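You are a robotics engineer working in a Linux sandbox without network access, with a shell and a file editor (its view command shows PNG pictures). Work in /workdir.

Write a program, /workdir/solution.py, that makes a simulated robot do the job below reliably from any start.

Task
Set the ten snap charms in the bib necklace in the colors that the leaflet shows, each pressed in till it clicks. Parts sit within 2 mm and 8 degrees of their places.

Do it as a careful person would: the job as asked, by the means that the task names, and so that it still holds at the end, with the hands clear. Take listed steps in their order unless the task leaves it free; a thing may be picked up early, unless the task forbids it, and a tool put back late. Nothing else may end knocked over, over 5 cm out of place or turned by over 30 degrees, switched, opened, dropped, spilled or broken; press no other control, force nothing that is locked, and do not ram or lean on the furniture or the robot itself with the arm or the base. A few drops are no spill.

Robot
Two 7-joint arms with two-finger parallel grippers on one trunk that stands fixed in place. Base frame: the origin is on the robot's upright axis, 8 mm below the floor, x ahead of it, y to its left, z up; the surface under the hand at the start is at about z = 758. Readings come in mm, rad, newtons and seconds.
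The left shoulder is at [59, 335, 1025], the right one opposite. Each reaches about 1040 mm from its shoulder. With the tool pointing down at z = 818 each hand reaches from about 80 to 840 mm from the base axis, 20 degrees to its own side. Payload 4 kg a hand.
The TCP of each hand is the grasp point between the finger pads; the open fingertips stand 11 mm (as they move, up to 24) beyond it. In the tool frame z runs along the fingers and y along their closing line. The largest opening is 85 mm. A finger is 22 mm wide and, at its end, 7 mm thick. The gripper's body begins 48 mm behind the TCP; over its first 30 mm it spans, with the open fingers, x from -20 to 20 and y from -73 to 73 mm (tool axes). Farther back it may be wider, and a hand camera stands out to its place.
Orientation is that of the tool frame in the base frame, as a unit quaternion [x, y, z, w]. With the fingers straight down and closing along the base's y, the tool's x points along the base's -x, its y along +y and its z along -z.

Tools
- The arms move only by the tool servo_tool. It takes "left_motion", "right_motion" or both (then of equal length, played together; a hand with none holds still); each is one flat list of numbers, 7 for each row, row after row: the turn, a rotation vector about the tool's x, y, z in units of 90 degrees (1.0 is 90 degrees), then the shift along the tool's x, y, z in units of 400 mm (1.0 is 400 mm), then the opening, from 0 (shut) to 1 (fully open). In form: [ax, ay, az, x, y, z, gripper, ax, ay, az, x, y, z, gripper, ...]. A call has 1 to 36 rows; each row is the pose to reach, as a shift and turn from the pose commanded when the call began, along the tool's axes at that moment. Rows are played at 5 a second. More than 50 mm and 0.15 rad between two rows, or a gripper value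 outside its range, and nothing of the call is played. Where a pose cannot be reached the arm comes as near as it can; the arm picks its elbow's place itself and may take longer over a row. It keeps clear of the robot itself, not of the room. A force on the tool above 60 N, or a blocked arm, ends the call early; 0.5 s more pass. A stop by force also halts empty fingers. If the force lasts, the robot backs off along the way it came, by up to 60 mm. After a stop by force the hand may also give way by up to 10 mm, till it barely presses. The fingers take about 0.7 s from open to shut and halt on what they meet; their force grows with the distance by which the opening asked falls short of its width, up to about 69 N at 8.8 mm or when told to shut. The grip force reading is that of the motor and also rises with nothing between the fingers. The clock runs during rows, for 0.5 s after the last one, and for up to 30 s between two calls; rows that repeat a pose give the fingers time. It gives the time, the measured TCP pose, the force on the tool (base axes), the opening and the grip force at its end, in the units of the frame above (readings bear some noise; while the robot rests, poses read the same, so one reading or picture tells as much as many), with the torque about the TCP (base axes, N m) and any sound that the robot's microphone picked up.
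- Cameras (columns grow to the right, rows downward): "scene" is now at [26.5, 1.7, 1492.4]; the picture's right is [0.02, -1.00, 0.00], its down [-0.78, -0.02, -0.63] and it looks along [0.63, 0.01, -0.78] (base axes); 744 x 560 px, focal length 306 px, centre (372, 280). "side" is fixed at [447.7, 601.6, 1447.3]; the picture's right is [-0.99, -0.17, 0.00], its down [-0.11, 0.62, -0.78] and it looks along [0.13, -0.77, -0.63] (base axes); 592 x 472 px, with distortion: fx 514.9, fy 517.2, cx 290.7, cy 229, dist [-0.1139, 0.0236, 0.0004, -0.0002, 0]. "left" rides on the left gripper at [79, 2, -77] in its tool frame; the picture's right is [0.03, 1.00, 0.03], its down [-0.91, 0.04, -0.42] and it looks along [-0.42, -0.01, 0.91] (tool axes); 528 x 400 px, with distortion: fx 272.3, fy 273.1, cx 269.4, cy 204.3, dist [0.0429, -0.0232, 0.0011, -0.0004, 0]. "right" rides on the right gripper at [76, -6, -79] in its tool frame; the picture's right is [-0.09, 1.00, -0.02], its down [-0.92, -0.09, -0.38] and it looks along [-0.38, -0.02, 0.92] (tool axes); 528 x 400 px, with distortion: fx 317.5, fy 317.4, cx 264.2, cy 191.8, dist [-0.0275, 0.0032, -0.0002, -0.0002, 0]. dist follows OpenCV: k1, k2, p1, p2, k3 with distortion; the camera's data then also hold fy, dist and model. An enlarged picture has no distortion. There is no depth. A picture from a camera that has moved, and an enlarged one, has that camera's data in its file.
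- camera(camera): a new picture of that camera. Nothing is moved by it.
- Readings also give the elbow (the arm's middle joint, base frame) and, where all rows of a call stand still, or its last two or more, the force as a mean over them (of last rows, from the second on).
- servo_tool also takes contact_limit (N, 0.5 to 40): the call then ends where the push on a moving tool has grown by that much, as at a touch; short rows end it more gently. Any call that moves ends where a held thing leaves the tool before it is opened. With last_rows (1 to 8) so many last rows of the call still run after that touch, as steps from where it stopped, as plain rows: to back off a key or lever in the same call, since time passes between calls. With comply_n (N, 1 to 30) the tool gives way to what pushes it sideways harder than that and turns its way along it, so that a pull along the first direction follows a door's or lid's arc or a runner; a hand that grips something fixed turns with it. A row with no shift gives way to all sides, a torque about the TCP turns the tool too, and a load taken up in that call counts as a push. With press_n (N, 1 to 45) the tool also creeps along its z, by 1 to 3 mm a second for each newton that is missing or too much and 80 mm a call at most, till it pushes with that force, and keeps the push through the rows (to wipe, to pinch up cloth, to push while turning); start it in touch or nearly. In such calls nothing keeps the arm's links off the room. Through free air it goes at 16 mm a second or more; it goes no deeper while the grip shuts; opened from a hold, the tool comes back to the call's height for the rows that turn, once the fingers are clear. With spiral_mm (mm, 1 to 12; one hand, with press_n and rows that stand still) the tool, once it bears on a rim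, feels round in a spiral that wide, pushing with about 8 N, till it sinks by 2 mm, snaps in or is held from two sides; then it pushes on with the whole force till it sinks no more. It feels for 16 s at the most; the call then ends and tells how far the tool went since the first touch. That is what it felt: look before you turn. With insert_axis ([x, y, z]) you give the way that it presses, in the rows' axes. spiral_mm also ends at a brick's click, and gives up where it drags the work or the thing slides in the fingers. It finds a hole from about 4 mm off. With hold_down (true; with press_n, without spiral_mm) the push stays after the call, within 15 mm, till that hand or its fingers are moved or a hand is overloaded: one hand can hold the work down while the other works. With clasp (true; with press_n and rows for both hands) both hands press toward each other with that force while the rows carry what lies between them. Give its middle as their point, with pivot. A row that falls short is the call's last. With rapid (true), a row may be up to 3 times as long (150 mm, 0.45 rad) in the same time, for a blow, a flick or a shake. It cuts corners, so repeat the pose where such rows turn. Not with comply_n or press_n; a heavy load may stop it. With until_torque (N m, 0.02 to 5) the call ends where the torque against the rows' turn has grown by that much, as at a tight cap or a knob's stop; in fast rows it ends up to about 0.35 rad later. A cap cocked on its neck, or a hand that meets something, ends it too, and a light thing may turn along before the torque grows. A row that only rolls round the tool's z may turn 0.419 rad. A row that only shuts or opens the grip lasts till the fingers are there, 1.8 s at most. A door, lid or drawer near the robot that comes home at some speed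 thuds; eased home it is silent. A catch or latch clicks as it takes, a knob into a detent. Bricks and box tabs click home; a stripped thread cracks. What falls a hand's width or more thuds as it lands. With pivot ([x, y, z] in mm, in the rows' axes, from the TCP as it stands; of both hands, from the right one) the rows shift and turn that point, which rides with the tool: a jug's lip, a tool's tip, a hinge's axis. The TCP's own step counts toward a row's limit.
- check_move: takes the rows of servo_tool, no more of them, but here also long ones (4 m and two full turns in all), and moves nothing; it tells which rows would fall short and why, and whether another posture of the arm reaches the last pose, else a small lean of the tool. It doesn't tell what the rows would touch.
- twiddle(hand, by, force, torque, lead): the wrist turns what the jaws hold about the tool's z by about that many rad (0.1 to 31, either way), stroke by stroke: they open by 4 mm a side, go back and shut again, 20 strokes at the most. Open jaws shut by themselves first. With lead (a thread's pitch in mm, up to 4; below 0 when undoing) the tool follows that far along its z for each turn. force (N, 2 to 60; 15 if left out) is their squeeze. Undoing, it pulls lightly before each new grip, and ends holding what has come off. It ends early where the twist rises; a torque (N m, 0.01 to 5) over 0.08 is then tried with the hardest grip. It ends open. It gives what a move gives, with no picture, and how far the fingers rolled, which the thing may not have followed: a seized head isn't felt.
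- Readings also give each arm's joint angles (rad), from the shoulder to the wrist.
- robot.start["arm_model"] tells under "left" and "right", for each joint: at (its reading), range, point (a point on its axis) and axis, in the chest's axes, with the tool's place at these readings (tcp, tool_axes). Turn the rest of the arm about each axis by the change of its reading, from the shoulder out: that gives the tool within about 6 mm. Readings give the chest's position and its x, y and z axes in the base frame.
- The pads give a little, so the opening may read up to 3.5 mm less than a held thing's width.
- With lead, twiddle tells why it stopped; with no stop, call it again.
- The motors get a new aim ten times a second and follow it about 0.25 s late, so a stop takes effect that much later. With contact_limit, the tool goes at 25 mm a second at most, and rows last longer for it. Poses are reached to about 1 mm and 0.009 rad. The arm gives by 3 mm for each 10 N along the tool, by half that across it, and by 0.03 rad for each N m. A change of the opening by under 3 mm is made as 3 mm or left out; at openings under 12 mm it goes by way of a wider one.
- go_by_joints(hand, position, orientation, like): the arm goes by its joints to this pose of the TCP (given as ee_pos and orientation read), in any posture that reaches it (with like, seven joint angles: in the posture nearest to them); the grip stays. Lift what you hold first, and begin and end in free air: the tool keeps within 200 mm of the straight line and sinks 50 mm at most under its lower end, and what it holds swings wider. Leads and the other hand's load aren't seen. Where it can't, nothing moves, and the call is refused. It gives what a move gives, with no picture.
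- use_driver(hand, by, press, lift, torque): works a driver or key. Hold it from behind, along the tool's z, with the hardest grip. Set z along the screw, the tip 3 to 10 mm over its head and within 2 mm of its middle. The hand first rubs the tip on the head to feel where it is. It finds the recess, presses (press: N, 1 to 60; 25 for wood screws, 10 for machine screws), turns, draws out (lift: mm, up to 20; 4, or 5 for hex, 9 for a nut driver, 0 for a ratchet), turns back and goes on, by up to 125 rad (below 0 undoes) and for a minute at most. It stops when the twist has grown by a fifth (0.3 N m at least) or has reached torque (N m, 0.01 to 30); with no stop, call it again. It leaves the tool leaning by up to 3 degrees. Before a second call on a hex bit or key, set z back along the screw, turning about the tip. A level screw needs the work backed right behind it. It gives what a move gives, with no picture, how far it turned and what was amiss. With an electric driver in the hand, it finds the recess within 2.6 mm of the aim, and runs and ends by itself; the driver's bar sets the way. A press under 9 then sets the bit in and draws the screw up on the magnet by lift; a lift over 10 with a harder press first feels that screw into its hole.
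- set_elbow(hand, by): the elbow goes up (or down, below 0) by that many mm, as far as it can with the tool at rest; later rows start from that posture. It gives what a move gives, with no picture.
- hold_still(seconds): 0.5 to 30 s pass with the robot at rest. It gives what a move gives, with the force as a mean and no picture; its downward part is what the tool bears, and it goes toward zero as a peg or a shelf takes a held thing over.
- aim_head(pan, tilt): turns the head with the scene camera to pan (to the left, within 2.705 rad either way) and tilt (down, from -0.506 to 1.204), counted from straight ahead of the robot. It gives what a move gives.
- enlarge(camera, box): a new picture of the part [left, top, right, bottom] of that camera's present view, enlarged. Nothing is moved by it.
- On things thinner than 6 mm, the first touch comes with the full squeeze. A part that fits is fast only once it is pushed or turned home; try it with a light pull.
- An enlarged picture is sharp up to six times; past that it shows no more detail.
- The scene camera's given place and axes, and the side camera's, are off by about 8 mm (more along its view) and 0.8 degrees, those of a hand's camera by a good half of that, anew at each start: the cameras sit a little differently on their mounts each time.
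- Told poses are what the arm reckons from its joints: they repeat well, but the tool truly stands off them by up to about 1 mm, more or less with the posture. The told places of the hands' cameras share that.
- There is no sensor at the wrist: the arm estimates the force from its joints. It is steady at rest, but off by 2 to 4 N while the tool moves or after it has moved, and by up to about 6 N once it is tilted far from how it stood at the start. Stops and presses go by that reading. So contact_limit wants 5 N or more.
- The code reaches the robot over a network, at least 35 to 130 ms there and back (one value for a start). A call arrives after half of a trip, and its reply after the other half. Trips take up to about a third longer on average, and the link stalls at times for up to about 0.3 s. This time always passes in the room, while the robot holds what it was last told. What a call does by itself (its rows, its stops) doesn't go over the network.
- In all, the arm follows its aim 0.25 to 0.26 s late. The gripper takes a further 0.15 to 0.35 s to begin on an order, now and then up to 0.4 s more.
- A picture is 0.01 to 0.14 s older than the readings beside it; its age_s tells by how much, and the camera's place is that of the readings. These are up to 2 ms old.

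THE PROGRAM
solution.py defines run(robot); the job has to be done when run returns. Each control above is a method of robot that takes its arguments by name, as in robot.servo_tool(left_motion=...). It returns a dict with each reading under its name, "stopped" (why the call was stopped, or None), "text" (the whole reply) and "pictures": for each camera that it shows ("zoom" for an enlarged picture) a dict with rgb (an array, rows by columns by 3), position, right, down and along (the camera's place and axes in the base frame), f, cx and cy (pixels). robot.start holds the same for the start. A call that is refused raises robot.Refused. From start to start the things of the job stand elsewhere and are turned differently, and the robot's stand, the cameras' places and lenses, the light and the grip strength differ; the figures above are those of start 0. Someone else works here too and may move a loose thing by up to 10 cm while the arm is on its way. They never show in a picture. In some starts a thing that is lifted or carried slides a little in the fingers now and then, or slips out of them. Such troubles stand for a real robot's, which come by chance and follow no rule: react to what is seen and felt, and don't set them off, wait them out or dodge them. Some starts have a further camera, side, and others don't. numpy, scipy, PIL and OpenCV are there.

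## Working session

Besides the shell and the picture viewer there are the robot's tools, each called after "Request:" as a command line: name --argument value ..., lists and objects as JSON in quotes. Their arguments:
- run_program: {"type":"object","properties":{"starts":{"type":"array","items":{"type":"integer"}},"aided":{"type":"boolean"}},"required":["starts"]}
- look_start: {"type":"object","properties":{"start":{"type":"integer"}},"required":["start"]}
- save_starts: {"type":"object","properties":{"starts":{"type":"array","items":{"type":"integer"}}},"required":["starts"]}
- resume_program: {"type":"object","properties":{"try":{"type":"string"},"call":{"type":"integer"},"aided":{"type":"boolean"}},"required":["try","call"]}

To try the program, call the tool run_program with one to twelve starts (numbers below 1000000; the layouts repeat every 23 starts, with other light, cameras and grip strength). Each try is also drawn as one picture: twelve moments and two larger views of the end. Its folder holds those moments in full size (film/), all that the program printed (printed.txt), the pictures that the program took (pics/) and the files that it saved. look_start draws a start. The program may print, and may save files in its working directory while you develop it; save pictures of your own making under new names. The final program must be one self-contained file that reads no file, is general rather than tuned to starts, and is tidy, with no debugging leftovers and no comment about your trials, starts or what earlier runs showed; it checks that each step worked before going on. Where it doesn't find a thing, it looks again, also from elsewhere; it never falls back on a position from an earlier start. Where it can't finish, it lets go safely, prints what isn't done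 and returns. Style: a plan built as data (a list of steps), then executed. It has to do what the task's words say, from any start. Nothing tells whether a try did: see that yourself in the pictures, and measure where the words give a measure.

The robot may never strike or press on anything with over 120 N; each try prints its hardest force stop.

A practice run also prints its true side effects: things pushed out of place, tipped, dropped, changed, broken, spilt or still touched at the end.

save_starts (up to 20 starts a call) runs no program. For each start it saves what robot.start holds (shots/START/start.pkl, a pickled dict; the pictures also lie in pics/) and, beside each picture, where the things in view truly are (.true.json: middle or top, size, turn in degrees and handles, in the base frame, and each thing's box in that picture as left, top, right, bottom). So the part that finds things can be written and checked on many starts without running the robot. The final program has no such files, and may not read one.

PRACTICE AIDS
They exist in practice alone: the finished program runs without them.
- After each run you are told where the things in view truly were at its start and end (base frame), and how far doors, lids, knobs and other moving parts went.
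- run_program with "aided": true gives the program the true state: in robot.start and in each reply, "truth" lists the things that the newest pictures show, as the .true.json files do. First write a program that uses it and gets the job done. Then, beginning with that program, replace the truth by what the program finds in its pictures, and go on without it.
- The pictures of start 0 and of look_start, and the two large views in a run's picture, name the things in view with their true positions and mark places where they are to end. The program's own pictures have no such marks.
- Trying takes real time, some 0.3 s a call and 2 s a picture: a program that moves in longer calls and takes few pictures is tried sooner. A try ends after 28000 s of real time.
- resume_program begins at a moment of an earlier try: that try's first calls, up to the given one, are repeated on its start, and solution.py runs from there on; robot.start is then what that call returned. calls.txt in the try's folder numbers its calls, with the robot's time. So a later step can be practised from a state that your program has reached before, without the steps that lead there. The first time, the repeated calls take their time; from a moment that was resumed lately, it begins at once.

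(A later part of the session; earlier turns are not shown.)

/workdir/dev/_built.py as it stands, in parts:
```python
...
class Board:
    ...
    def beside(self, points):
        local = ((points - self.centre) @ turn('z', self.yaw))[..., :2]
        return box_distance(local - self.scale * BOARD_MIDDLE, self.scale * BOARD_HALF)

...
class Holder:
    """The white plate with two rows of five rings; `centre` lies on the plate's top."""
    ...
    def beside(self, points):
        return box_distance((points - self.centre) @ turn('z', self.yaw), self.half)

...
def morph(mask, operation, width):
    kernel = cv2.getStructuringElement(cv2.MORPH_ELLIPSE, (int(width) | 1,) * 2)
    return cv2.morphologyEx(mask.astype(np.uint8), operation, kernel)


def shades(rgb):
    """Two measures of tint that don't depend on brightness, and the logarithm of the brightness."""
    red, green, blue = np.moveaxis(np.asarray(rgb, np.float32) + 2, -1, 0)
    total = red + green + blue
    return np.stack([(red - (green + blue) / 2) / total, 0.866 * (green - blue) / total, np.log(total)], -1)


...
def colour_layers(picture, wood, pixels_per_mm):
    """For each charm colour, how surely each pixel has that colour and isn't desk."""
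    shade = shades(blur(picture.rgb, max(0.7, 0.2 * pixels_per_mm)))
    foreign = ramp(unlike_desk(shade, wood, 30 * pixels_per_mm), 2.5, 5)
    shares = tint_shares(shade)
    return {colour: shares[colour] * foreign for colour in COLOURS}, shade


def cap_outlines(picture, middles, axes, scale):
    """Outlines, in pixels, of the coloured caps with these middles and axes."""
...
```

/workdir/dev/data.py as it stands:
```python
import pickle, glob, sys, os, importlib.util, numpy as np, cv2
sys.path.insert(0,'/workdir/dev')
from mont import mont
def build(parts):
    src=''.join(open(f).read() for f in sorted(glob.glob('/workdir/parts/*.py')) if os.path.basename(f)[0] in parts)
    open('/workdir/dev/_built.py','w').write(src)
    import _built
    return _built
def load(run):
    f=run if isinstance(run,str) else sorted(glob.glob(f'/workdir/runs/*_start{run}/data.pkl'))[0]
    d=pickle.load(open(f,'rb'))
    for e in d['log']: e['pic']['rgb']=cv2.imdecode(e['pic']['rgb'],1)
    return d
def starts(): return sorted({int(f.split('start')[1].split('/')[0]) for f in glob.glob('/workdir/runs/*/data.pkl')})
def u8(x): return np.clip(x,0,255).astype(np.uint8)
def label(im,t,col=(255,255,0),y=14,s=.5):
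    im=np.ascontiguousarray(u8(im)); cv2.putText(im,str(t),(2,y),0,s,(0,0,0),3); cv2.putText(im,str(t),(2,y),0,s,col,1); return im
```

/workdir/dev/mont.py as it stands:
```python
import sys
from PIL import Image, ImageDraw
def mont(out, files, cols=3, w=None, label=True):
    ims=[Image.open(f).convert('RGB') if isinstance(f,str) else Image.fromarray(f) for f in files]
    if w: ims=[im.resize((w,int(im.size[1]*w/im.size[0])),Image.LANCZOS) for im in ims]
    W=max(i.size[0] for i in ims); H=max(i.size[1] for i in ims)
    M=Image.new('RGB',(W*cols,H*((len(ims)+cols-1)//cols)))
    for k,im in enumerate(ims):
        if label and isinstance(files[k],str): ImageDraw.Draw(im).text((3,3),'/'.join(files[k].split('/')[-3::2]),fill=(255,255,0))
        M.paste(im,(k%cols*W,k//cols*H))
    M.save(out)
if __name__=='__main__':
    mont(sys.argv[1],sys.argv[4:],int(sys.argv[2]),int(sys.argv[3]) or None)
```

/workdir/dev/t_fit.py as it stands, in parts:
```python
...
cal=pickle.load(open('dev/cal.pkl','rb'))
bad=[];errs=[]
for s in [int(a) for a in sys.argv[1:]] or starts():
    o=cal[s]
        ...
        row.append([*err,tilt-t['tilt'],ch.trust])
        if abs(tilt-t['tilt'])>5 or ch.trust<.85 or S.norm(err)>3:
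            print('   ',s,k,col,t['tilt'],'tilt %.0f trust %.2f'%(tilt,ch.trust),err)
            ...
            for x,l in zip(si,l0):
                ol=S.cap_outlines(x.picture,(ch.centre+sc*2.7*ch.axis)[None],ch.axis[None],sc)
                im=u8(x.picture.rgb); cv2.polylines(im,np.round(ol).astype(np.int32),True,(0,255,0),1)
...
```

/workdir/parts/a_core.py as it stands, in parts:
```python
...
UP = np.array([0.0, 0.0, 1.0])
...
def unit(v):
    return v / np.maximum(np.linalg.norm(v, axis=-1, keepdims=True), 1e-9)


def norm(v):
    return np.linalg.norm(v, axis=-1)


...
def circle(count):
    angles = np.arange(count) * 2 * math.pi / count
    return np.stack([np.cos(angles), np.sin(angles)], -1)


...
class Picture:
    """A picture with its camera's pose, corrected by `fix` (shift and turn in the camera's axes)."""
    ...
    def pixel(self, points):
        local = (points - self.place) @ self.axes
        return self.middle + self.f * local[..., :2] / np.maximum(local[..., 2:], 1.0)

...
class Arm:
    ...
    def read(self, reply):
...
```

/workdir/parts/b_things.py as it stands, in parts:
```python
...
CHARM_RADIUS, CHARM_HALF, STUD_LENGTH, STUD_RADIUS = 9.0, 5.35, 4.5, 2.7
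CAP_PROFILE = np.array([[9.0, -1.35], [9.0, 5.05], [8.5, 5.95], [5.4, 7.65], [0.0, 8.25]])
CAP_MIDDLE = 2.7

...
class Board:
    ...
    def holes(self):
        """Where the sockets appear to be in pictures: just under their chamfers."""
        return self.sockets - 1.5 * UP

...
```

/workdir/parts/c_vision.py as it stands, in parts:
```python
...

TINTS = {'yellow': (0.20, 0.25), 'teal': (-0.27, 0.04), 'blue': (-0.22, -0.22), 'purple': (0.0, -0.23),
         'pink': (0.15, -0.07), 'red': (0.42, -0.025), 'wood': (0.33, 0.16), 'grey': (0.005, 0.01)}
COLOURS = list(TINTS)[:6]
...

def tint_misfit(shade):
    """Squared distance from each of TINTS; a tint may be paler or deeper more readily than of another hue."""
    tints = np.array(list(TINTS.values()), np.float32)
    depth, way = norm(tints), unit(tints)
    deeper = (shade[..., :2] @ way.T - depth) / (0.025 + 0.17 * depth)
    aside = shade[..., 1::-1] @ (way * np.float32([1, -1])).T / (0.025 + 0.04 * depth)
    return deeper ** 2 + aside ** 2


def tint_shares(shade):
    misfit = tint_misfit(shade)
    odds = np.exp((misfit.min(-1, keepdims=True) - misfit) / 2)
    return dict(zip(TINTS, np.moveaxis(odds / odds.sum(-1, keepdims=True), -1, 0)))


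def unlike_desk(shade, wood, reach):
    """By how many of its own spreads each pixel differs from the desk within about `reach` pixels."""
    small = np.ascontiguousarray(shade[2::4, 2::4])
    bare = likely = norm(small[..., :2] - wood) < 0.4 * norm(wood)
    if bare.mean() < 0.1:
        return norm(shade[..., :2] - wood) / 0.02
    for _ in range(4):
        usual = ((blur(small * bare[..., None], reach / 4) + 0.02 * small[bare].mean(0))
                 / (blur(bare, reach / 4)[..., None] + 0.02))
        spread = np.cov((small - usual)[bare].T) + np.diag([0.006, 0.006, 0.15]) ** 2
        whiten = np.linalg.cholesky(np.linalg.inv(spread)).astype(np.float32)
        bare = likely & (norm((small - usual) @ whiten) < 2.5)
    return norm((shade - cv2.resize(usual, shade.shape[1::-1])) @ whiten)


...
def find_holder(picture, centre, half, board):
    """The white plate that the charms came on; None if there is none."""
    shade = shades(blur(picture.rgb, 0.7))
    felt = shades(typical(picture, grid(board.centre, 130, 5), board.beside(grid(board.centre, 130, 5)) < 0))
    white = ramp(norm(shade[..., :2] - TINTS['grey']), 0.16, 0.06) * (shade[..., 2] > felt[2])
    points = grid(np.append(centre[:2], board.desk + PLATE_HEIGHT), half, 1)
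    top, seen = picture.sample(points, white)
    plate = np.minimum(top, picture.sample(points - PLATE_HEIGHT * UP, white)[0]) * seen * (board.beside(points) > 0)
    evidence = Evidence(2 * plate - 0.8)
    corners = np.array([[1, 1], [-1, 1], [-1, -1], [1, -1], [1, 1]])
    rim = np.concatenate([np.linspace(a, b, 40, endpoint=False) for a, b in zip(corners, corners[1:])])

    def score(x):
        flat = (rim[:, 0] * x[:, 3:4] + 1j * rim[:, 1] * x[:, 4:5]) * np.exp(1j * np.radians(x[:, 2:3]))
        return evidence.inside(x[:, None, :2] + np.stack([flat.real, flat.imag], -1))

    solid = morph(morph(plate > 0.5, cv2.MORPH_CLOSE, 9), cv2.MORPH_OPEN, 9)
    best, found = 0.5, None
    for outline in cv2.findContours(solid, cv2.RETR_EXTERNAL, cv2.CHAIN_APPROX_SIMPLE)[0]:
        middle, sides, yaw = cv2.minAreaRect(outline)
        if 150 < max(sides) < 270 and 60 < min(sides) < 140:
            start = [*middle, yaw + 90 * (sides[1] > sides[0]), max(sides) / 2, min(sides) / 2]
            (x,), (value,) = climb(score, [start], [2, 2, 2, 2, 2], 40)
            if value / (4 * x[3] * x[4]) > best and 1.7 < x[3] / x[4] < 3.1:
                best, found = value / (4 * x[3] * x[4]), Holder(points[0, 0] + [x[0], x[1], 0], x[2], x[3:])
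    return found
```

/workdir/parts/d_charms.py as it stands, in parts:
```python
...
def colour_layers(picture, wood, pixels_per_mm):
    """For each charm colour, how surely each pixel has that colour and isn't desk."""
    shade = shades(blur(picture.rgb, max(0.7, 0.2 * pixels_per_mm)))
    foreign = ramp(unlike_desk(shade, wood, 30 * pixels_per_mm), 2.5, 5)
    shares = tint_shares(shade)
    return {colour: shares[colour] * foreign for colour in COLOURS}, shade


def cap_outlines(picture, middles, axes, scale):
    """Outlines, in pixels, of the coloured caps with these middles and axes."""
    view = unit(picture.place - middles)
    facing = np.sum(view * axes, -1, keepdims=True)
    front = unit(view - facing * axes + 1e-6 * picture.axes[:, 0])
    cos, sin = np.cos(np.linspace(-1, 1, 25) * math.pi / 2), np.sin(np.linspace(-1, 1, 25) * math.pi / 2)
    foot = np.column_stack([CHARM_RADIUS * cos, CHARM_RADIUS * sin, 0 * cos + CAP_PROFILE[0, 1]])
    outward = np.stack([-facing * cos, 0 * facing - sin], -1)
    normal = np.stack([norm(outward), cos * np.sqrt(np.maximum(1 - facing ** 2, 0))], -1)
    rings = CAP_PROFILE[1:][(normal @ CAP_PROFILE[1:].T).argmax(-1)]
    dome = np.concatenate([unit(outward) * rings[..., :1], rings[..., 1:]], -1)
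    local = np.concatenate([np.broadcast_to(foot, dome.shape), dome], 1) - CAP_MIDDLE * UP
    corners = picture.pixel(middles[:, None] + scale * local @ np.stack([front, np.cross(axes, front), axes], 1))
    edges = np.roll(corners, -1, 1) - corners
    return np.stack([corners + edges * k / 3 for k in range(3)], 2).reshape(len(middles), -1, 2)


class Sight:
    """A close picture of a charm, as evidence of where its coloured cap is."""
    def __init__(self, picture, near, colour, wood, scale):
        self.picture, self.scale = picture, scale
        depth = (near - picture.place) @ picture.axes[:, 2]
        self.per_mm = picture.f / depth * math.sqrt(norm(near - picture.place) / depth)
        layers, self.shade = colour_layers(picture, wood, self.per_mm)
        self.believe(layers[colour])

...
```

View /workdir/view/a.png

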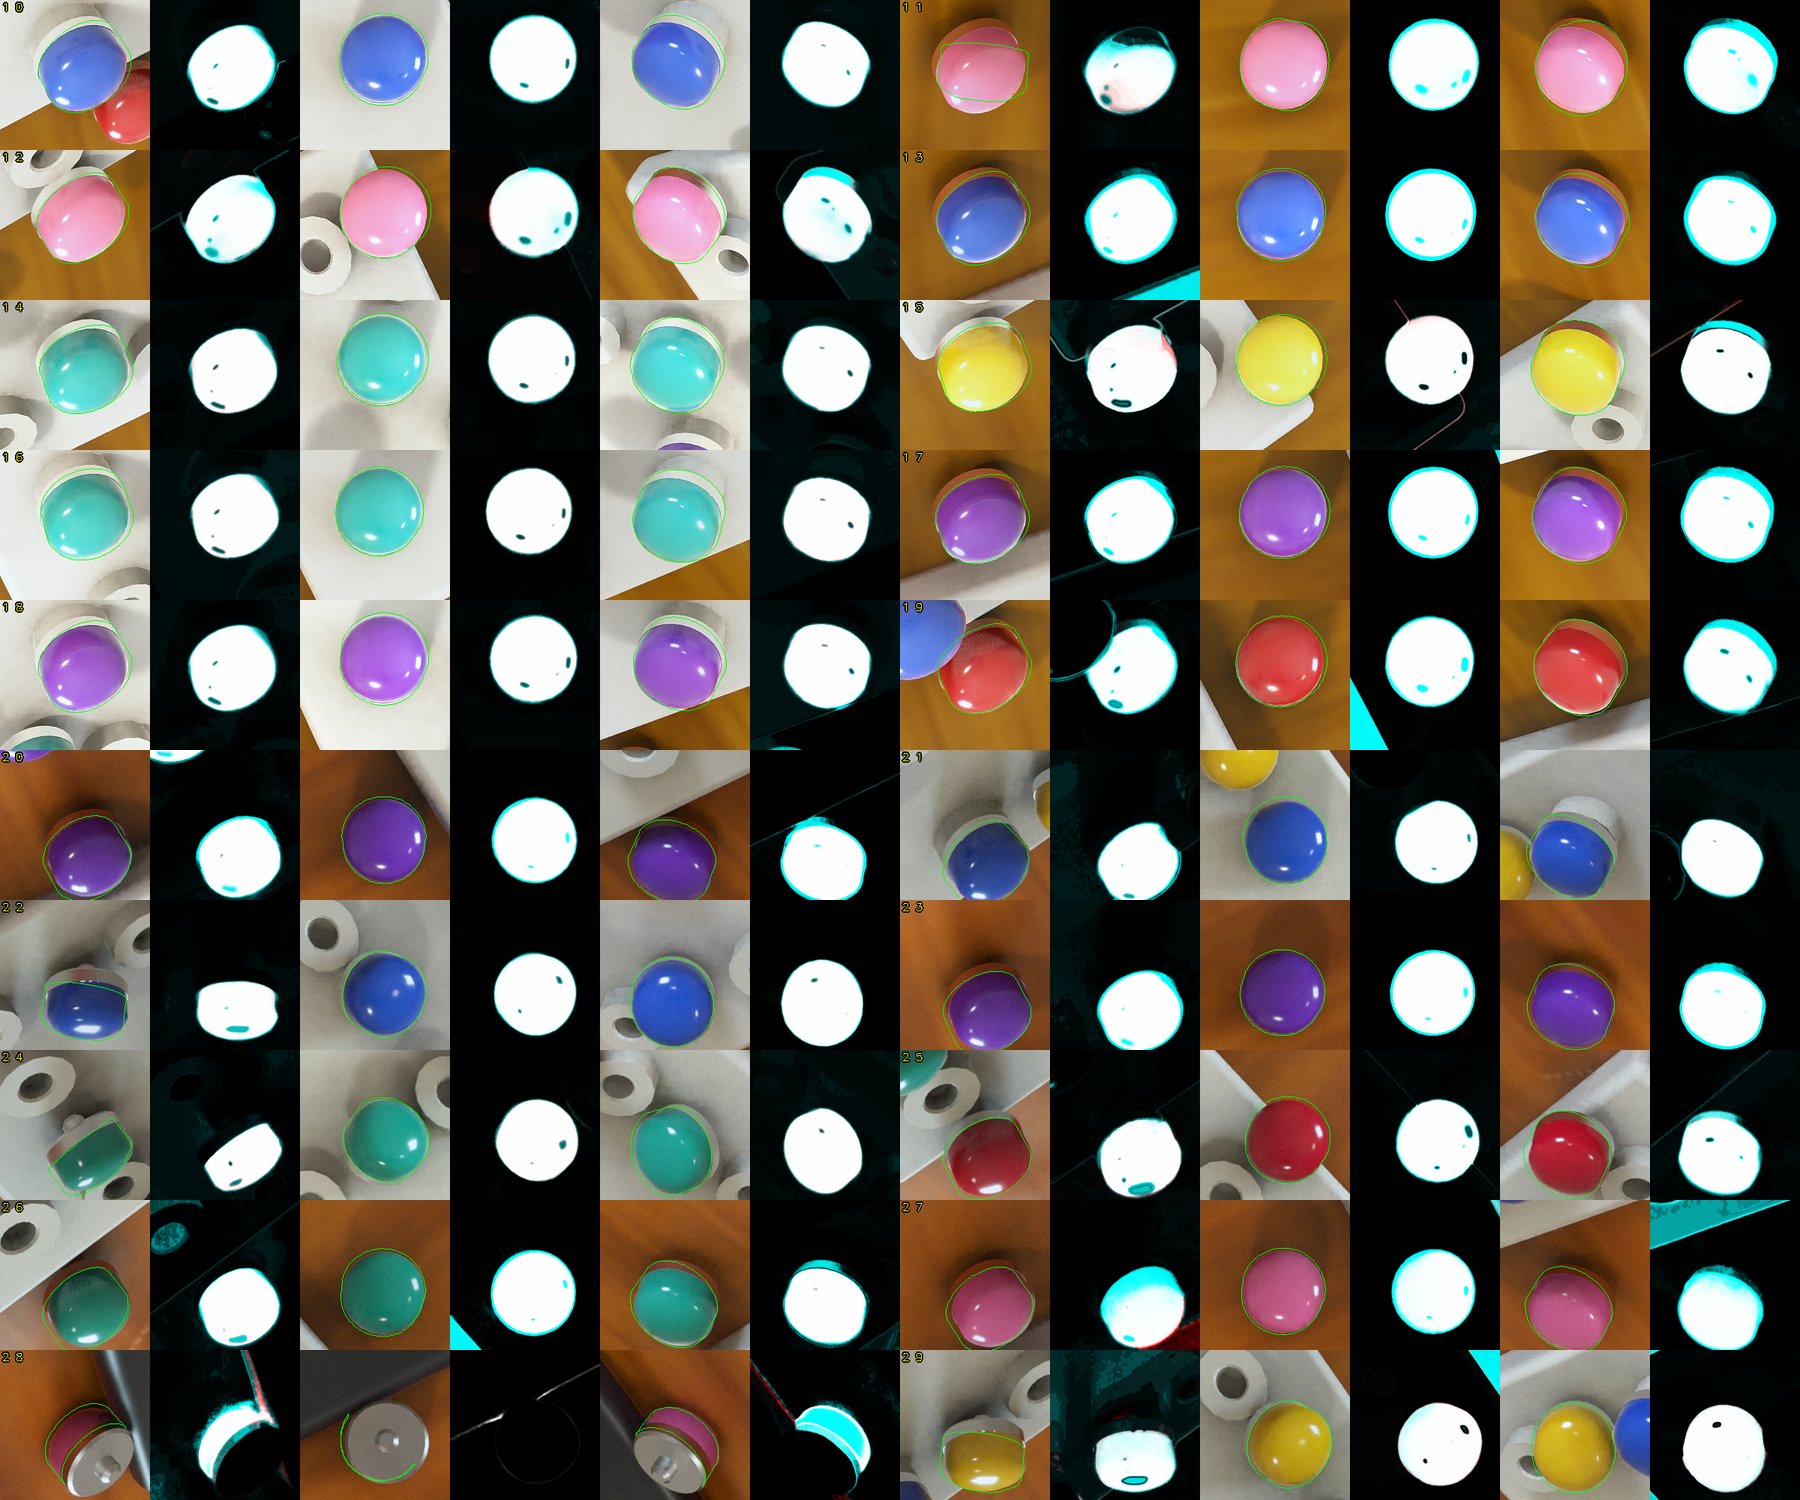

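```bash
cd /workdir && cat > dev/t_prof.py <<'EOF'
import sys,time; sys.path.insert(0,'/workdir/dev')
from data import *
from scipy.optimize import least_squares
S=build('abcd')
np.set_printoptions(precision=2,suppress=True,linewidth=200)
cal=pickle.load(open('dev/cal.pkl','rb'))
obs=[]; N=S.circle(48); names={}; T={}
for s in starts():
    o=cal[s]
    if o['fix'] is None: continue
    d=load(s); L=[e for e in d['log'] if e['tag']=='charm']; sc=o['board']['scale']; H=S.Holder(**o['holder'])
    for k in sorted({e['k'] for e in L}):
        es=[e for e in L if e['k']==k]; t=es[0]['t']; c=np.array(t['centre'],float)
        if t['tilt']!=0 or H.beside(c)>-12: continue
        ps=[S.Picture(e['pic'],o['fix'],o['g']) for e in es]
        ls=[S.colour_layers(p,o['wood'],3)[0] for p in ps]
        col=max(S.COLOURS,key=lambda n:sum(l[n][150:250,214:314].sum() for l in ls))
        if col not in ('blue','teal','purple'): continue
        v=[]
        for p,l in zip(ps,ls):
            n,lab=cv2.connectedComponents(S.morph(l[col]>.5,cv2.MORPH_OPEN,5))
            px=np.argwhere(lab==np.bincount(lab[170:230,234:294].ravel())[1:].argmax()+1)[:,::-1]
            p.rgb=p.raw=None
            v.append((p,(px@N.T).max(0)+.2))
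        obs.append((c,sc,v))
def res(x,out=None):
    S.CAP_PROFILE=np.array([[x[0],0],[x[0],x[1]],[x[0]-.5,x[2]],[7,x[3]],[5,x[4]],[0,x[5]]]); S.CHARM_RADIUS=x[0]; S.CAP_MIDDLE=0; R=[]
    for c,sc,v in obs:
        for p,h in v:
            ol=S.cap_outlines(p,c[None],S.UP[None],sc)[0]
            r=(h-(ol@N.T).max(0))*((c-p.place)@p.axes[:,2])/p.f
            r=r-N@(N.T@r)/24; R.append(r)
    return np.concatenate(R)
f=least_squares(res,[8.7,6,7,7.9,8.6,9.2],loss='cauchy',f_scale=.15,diff_step=.01)
print(len(obs),f.x,np.median(np.abs(f.fun)))
EOF
python3 dev/t_prof.py; python3 - <<'EOF'
import sys; sys.path.insert(0,'/workdir/dev')
from data import *
A=[]
for s,k,r in ((9,8,0),(13,1,-100),(3,8,0),(13,3,0)):
    e=[e for e in load(s)['log'] if e['tag']=='charm' and e['k']==k and e['roll']==r][0]
    A.append(cv2.resize(e['pic']['rgb'][100:300,164:364],None,fx=2,fy=2,interpolation=cv2.INTER_CUBIC))
mont('/workdir/view/a.png',A,4)
EOF
```

```text
28 [8.54 4.62 3.51 6.55 7.39 9.2 ] 0.08299638051400199
```

View /workdir/view/a.png

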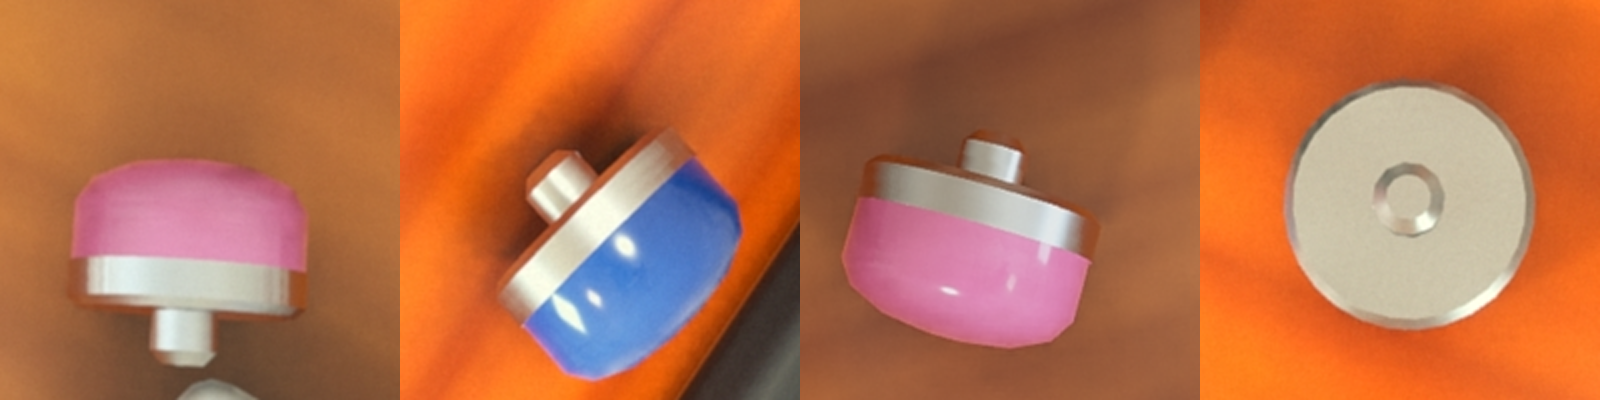

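```bash
cd /workdir && python3 - <<'EOF'
s=open('/workdir/parts/b_things.py').read()
s=s.replace("CAP_PROFILE = np.array([[9.0, -1.35], [9.0, 5.05], [8.5, 5.95], [5.4, 7.65], [0.0, 8.25]])\nCAP_MIDDLE = 2.7","CAP_PROFILE = np.array([[8.6, -1.55], [8.6, 3.1], [7.0, 5.05], [5.0, 5.9], [0.0, 6.4]])\nCAP_MIDDLE = 1.8")
s=s.replace("self.sockets - 1.5 * UP","self.sockets - 0.3 * UP")
open('/workdir/parts/b_things.py','w').write(s)
s=open('/workdir/parts/d_charms.py').read()
s=s.replace("np.column_stack([CHARM_RADIUS * cos, CHARM_RADIUS * sin, 0 * cos + CAP_PROFILE[0, 1]])","np.column_stack([cos, sin, np.ones_like(cos)]) * CAP_PROFILE[0, [0, 0, 1]]")
open('/workdir/parts/d_charms.py','w').write(s)
EOF
python3 dev/t_board.py >/dev/null; python3 - <<'EOF'
import sys; sys.path.insert(0,'/workdir/dev')
from data import *
S=build('abcd')
cal=pickle.load(open('/workdir/dev/cal.pkl','rb'))
A=[]
for s in (1,3,4,5,6,10,11,13):
    e=[e for e in load(s)['log'] if e['tag']=='pads'][0]
    p=S.Picture(e['pic'],cal[s]['fix']); im=u8(255*(p.rgb/255)**.7)
    for sg in (-1,1):
        w=e['width']/2
        for Q in ([[11,w,24.3],[11,w+7.5,24.3],[11,w+7.5,-13.2],[11,w,-13.2]],):
            px=p.pixel(e['place']+(np.array(Q)*[1,sg,1])@e['axes'].T)
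            cv2.polylines(im,[np.round(px).astype(np.int32)],True,(0,255,0),1)
    A.append(label(im[90:400,64:464],f"{s} w{e['width']} {p.f/120:.1f}px/mm"))
mont('/workdir/view/a.png',A,4)
EOF
grep -v '^$' runs/008_start2/printed.txt | cut -c1-170 | sed -n 1,12p
```

```text
right move [ 350. -500. 1050.] -> [ 349.6 -499.1 1050.2] ang err [ 0.002  0.    -0.   ] F [-0.1 -2.1  0.3] w 85.3 0.2 stopped None t 4.4 q [-1.602, 0.569, -1.676, 1.737, 
===== [582.0, 230, 748] 30 [ 626.00163013 -115.86104545  766.        ] 0 rows
left jump [581.11775253 234.53876979 893.51801731] -> [581.2 234.7 893.2] [-0.61  0.83 -0.87  1.6   0.12  0.81  1.28] [-0.618, 0.834, -0.88, 1.595, 0.134, 0.81, 1.267] [7
left move [581.1 234.5 833.5] -> [581.3 234.8 833.7] ang err [-0.0036 -0.0037 -0.0019] F [0.6 0.7 2.9] w 25.2 0.1 stopped None t 18.2 q [-0.597, 0.929, -0.831, 1.648, 0.1
left move [581.1 234.5 793.5] -> [581.6 234.6 793.4] ang err [-0.0025  0.0036 -0.0025] F [0.4 1.7 3.7] w 25.5 0.0 stopped None t 19.0 q [-0.574, 0.997, -0.791, 1.658, 0.2
left move [581.1 234.5 773.5] -> [580.8 234.2 773.3] ang err [-0.001   0.0024 -0.0021] F [-0.1  1.6  2.6] w 25.5 0.1 stopped None t 20.4 q [-0.565, 1.031, -0.771, 1.667, 
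left move [581.1 234.5 773.5] -> [580.9 234.4 773.6] ang err [ 0.0004  0.0012 -0.0017] F [-0.1  1.7  2.6] w 0.0 48.5 stopped None t 21.7 q [-0.565, 1.03, -0.771, 1.667, 0
left move [581.1 234.5 833.5] -> [581.2 234.7 833.4] ang err [ 0.0019 -0.     -0.0013] F [0.4 1.1 0.6] w 0.0 48.9 stopped None t 22.7 q [-0.592, 0.927, -0.827, 1.644, 0.1
left move [ 623.2 -112.2  844.5] -> [ 624.  -111.8  843.9] ang err [0.0002 0.0037 0.0016] F [0.5 4.5 0.2] w 0.0 48.4 stopped None t 24.9 q [0.457, 0.874, -0.251, 1.353, 0
left move [ 623.2 -112.2  803.5] -> [ 623.3 -112.6  803.5] ang err [-0.0048 -0.003  -0.0005] F [0.2 2.6 0. ] w 0.0 48.0 stopped None t 25.9 q [0.459, 0.935, -0.248, 1.382
[([620.0, -130.0, 753.0], 0)]
['time: 25.9', 'left_ft_force: [0.2, 2.6, 0.0]', 'left_ft_torque: [-0.35, -0.11, -0.18]', 'left_grip_width: 0.0', 'left_finger_force: 48.0']
```

View /workdir/view/a.png

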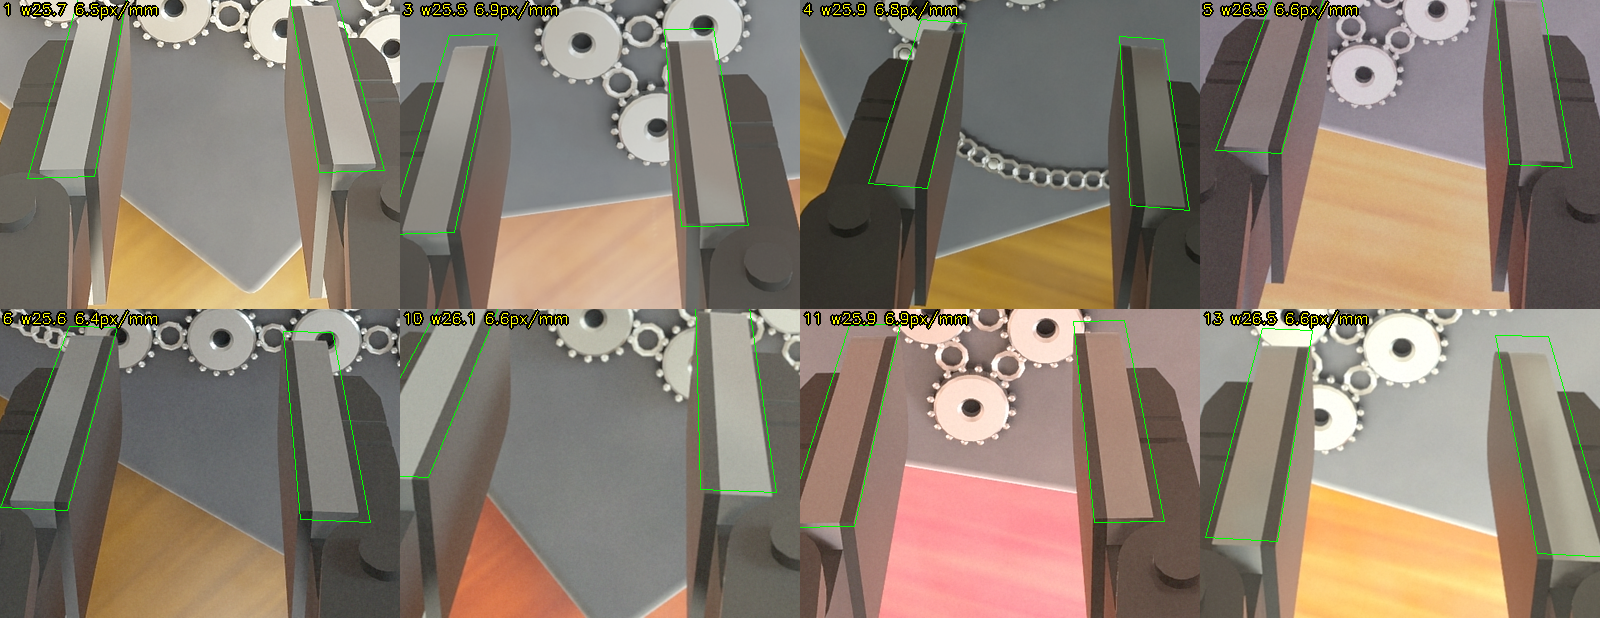

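```bash
cd /workdir && cat > dev/col2.py <<'EOF'
import sys; sys.path.insert(0,'/workdir/dev')
from data import *
S=build('abcd')
cal=pickle.load(open('dev/cal.pkl','rb'))
ax=[np.full((500,800,3),255,np.uint8) for _ in range(2)]
def xy(c): return int(300+c[0]*650),int(250-c[1]*650)
for a in ax:
    for t in np.arange(-.5,.9,.1):
        g=(120,)*3 if abs(t)<.01 else (225,)*3
        cv2.line(a,xy((t,-1)),xy((t,1)),g); cv2.line(a,xy((-1,t)),xy((1,t)),g)
for s in starts():
    o=cal[s]
    if o['fix'] is None: continue
    for e in load(s)['log']:
        if e['tag']=='charm' and e['t']['tilt'] in (0,180) and e['roll']:
            p=S.Picture(e['pic'],o['fix'],o['g']); c=np.array(e['t']['centre'],float)-[0,0,1.5]; sg=1 if e['t']['tilt']==0 else -1
            f=S.unit((p.place-c)*[1,1,0]); sc=o['board']['scale']
            for a,P in zip(ax,(c+[0,0,8],c+sc*8.6*f+[0,0,3.5*sg])):
                if sg<0 and a is ax[0]: continue
                u,v=p.pixel(P).astype(int); col=np.median(p.rgb[v-4:v+5,u-4:u+5].reshape(-1,3),0)
                cv2.circle(a,xy(S.shades(col)),3 if sg>0 else 7,np.minimum(col,255).tolist(),-1 if sg>0 else 2)
mont('/workdir/view/a.png',ax,2)
EOF
python3 dev/col2.py
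```

```text
(no output)
```

View /workdir/view/a.png

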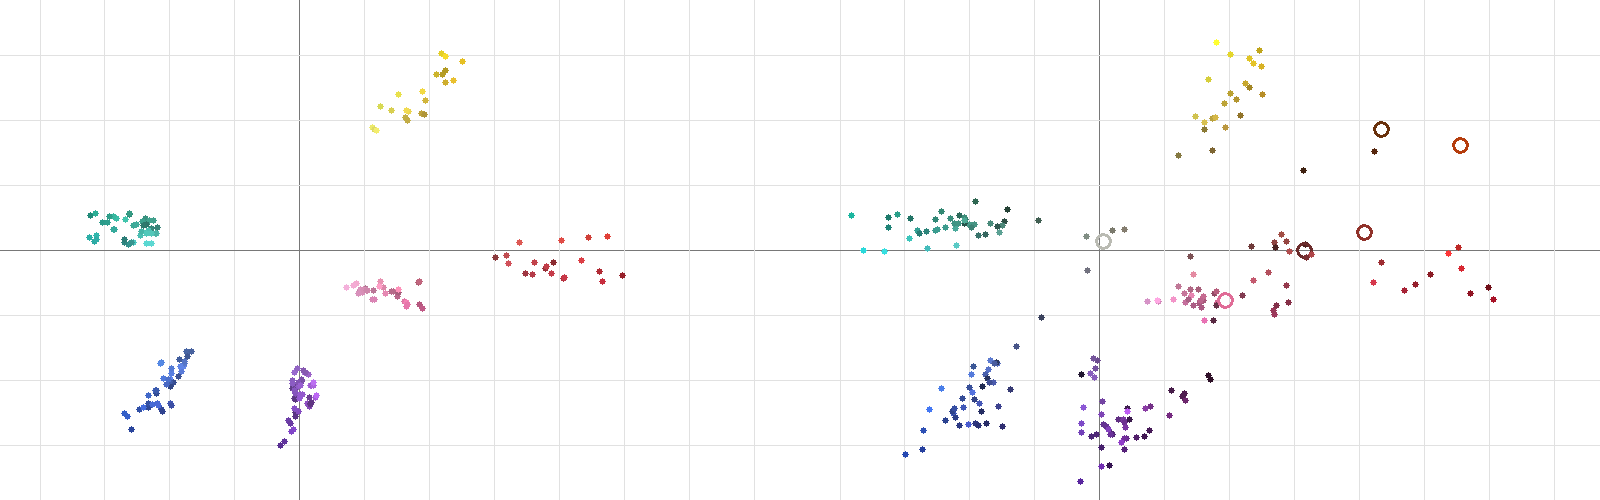

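```bash
cd /workdir && python3 - <<'EOF'
s=open('/workdir/parts/c_vision.py').read()
a=s.index("TINTS = {"); b=s.index("FELT =")
s=s[:a]+'''COLOURS = {'yellow': (0.19, 0.24), 'teal': (-0.26, 0.035), 'blue': (-0.21, -0.21), 'purple': (0.0, -0.23),
           'pink': (0.14, -0.065), 'red': (0.40, -0.02)}
# A charm's side is lit by the desk and takes on its hue: there, pink can hardly be told from red.
FAMILIES = {('yellow',): [COLOURS['yellow']],
            ('teal',): [COLOURS['teal'], (-0.16, 0.05)],
            ('blue',): [COLOURS['blue'], (-0.13, -0.17)],
            ('purple',): [COLOURS['purple'], (0.11, -0.21)],
            ('pink', 'red'): [COLOURS['pink'], (0.27, -0.05), COLOURS['red']],
            ('wood',): [(0.3, 0.17), (0.42, 0.13), (0.18, 0.09)],
            ('grey',): [(0.005, 0.01)]}
'''+s[b:]
a=s.index("def tint_misfit"); b=s.index("def unlike_desk")
s=s[:a]+'''def tint_misfit(shade, tints):
    """Squared distance from the nearest of the tints; paler or deeper counts for less than another hue."""
    misfits = []
    for x, y in tints:
        depth = math.hypot(x, y)
        deeper = (shade[..., 0] * x + shade[..., 1] * y) / depth - depth
        aside = (shade[..., 1] * x - shade[..., 0] * y) / depth
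        misfits.append((deeper / (0.025 + 0.17 * depth)) ** 2 + (aside / (0.025 + 0.04 * depth)) ** 2)
    return np.min(misfits, axis=0)


def family_of(colour):
    return next(family for family in FAMILIES if colour in family)


def family_shares(shade):
    misfits = np.array([tint_misfit(shade, tints) for tints in FAMILIES.values()])
    odds = np.exp((misfits.min(0) - misfits) / 2)
    return {family: share for family, share in zip(FAMILIES, odds / odds.sum(0)) if family[0] in COLOURS}


def name_colour(shade, among=COLOURS):
    return min(among, key=lambda colour: tint_misfit(shade, [COLOURS[colour]]))


'''+s[b:]
s=s.replace("norm(shade[..., :2] - TINTS['grey'])","norm(shade[..., :2])")
open('/workdir/parts/c_vision.py','w').write(s)
s=open('/workdir/parts/d_charms.py').read()
s=s.replace("""    shares = tint_shares(shade)
    return {colour: shares[colour] * foreign for colour in COLOURS}, shade""","""    return {family: share * foreign for family, share in family_shares(shade).items()}, shade""")
s=s.replace("layers[colour]","layers[family_of(colour)]").replace("For each charm colour, how surely each pixel has that colour","For each family of colours, how surely each pixel belongs to it")
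open('/workdir/parts/d_charms.py','w').write(s)
s=open('/workdir/dev/t_fit.py').read()
s=s.replace("l[n][150","l[S.family_of(n)][150").replace("sc*2.7*ch","sc*S.CAP_MIDDLE*ch").replace("abs(tilt-t['tilt'])>5 or ch.trust<.85 or S.norm(err)>3","abs(tilt-t['tilt'])>7 or ch.trust<.8 or S.norm(err+[0,0,1.5])>3")
s=s.replace("bad=[];errs=[]","bad=[];errs=[]\nif os.environ.get('NOLEARN'): S.Sight.learn=lambda *a:None")
open('/workdir/dev/t_fit.py','w').write(s)
EOF
NOLEARN=1 python3 dev/t_fit.py > /tmp/o1.txt; python3 dev/t_fit.py > /tmp/o2.txt; grep -c tilt /tmp/o1.txt /tmp/o2.txt; head -40 /tmp/o1.txt; echo; head -40 /tmp/o2.txt
```

```text
/tmp/o1.txt:15
/tmp/o2.txt:14
1 10 mean [ 0.2 -0.5 -1.9  2.2] sd [0.3 0.3 0.4 1.4] trust 0.92 5s
    2 7 pink 0 tilt 11 trust 0.90 [ 2.3 -0.4 -1. ]
    2 8 pink 180 tilt 178 trust 0.57 [ 2.2 -1.1  1. ]
2 10 mean [ 1.5 -0.7 -1.4  1.7] sd [0.5 0.3 0.9 4. ] trust 0.91 5s
    3 7 pink 0 tilt 11 trust 0.92 [ 0.3  0.2 -1.5]
3 10 mean [ 0.  -0.1 -1.4  1.4] sd [0.4 0.4 0.6 3.2] trust 0.94 5s
    4 5 yellow 0 tilt 1 trust 0.65 [0.4 0.2 0.9]
    4 9 pink 31 tilt 33 trust 0.71 [0.3 1.6 0.4]
4 10 mean [0.8 0.8 0.7 0.9] sd [0.3 0.4 0.2 0.4] trust 0.95 5s
5 10 mean [-0.9  0.7 -1.8  1.1] sd [0.4 0.3 0.2 0.7] trust 0.93 5s
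    6 7 pink 0 tilt 8 trust 0.93 [ 0.8  0.3 -1.9]
    6 9 yellow 0 tilt 63 trust 0.61 [-1.9 -1.8 -0. ]
6 10 mean [ 0.2  0.3 -1.9  0.8] sd [ 0.7  0.6  0.7 18.4] trust 0.93 5s
    8 9 yellow 0 tilt 60 trust 0.43 [-4.2  1.3  0.6]
8 10 mean [-0.5  0.4 -0.7  1.5] sd [ 1.2  0.6  0.5 17.9] trust 0.94 5s
9 10 mean [-0.3 -0.5 -1.4  2.4] sd [0.3 0.4 0.8 2.5] trust 0.91 5s
    10 0 purple 0 tilt 8 trust 0.91 [-1.3 -0.2 -0.4]
    10 4 pink 0 tilt 16 trust 0.86 [0.7 0.2 0.3]
10 10 mean [-0.2 -0.2 -0.5  2.7] sd [0.5 0.3 0.4 4.8] trust 0.91 5s
    11 4 pink 0 tilt 12 trust 0.74 [ 0.8  0.6 -1.2]
    11 5 pink 31 tilt 9 trust 0.82 [ 0.2  0.3 -2.1]
    11 6 pink 0 tilt 7 trust 0.75 [ 1.2  0.2 -1. ]
11 10 mean [ 0.4  0.5 -1.7  2.2] sd [0.5 0.3 0.5 8.3] trust 0.93 5s
    12 7 pink 180 tilt 176 trust 0.64 [-0.8 -0.4  0.5]
12 10 mean [-0.8 -0.8 -1.8  1.3] sd [0.3 0.3 0.8 2.1] trust 0.94 5s
    13 3 pink 180 tilt 176 trust 0.42 [-2.   2.4  4.5]
13 10 mean [ 0.2 -0.5 -0.6  2.9] sd [0.8 0.9 1.6 2.4] trust 0.91 5s

1 10 mean [ 0.2 -0.7 -1.8  2.9] sd [0.3 0.3 0.4 1.1] trust 0.93 6s
    2 3 purple 0 tilt 9 trust 0.93 [ 1.8 -0.8 -1.2]
    2 7 pink 0 tilt 9 trust 0.92 [ 2.2 -0.3 -1. ]
    2 8 pink 180 tilt 177 trust 0.67 [ 2.3 -0.8  0.9]
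2 10 mean [ 1.7 -0.7 -1.3  2.3] sd [0.5 0.4 0.8 4.3] trust 0.92 6s
    3 7 pink 0 tilt 11 trust 0.95 [ 0.3  0.1 -1.4]
3 10 mean [ 0.1 -0.3 -1.3  1.6] sd [0.4 0.4 0.6 3.3] trust 0.95 6s
    4 2 pink 0 tilt 4 trust 0.95 [0.9 1.1 1.2]
    4 8 purple 0 tilt 6 trust 0.97 [1.2 1.4 1. ]
4 10 mean [0.8 0.9 0.8 1.5] sd [0.3 0.4 0.3 2.1] trust 0.96 6s
5 10 mean [-0.9  0.7 -1.7  1.7] sd [0.3 0.3 0.2 1. ] trust 0.95 6s
    6 7 pink 0 tilt 11 trust 0.94 [ 0.9 -0.1 -1.6]
    6 9 yellow 0 tilt 55 trust 0.69 [-1.2 -1.3 -0.4]
6 10 mean [ 0.3  0.3 -1.9  2.9] sd [ 0.6  0.5  0.6 15.9] trust 0.94 6s
8 10 mean [-0.4  0.2 -0.7  1.5] sd [0.3 0.6 0.3 2.7] trust 0.96 6s
    9 0 purple 0 tilt 8 trust 0.93 [-0.4 -0.2 -1.4]
9 10 mean [-0.2 -0.3 -1.2  1.8] sd [0.3 0.3 0.7 3.2] trust 0.94 6s
    10 4 pink 0 tilt 16 trust 0.92 [0.7 0.2 0.3]
10 10 mean [-0.2 -0.2 -0.5  2.4] sd [0.5 0.3 0.4 4.4] trust 0.92 6s
    11 6 pink 0 tilt 7 trust 0.89 [ 1.1  0.2 -1. ]
11 10 mean [ 0.7  0.4 -1.7  1.7] sd [0.4 0.3 0.5 2.9] trust 0.95 6s
    12 7 pink 180 tilt 177 trust 0.79 [-0.8 -0.3  0.7]
    12 8 pink 0 tilt 7 trust 0.94 [-0.9 -0.6 -1.5]
12 10 mean [-0.8 -0.7 -1.5  1.7] sd [0.3 0.3 0.9 2.5] trust 0.95 6s
    13 3 pink 180 tilt 170 trust 0.43 [-3.6  3.1  5.9]
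13 10 mean [ 0.1 -0.4 -0.8  2.3] sd [1.2 1.1 2.  3.9] trust 0.94 6s
```

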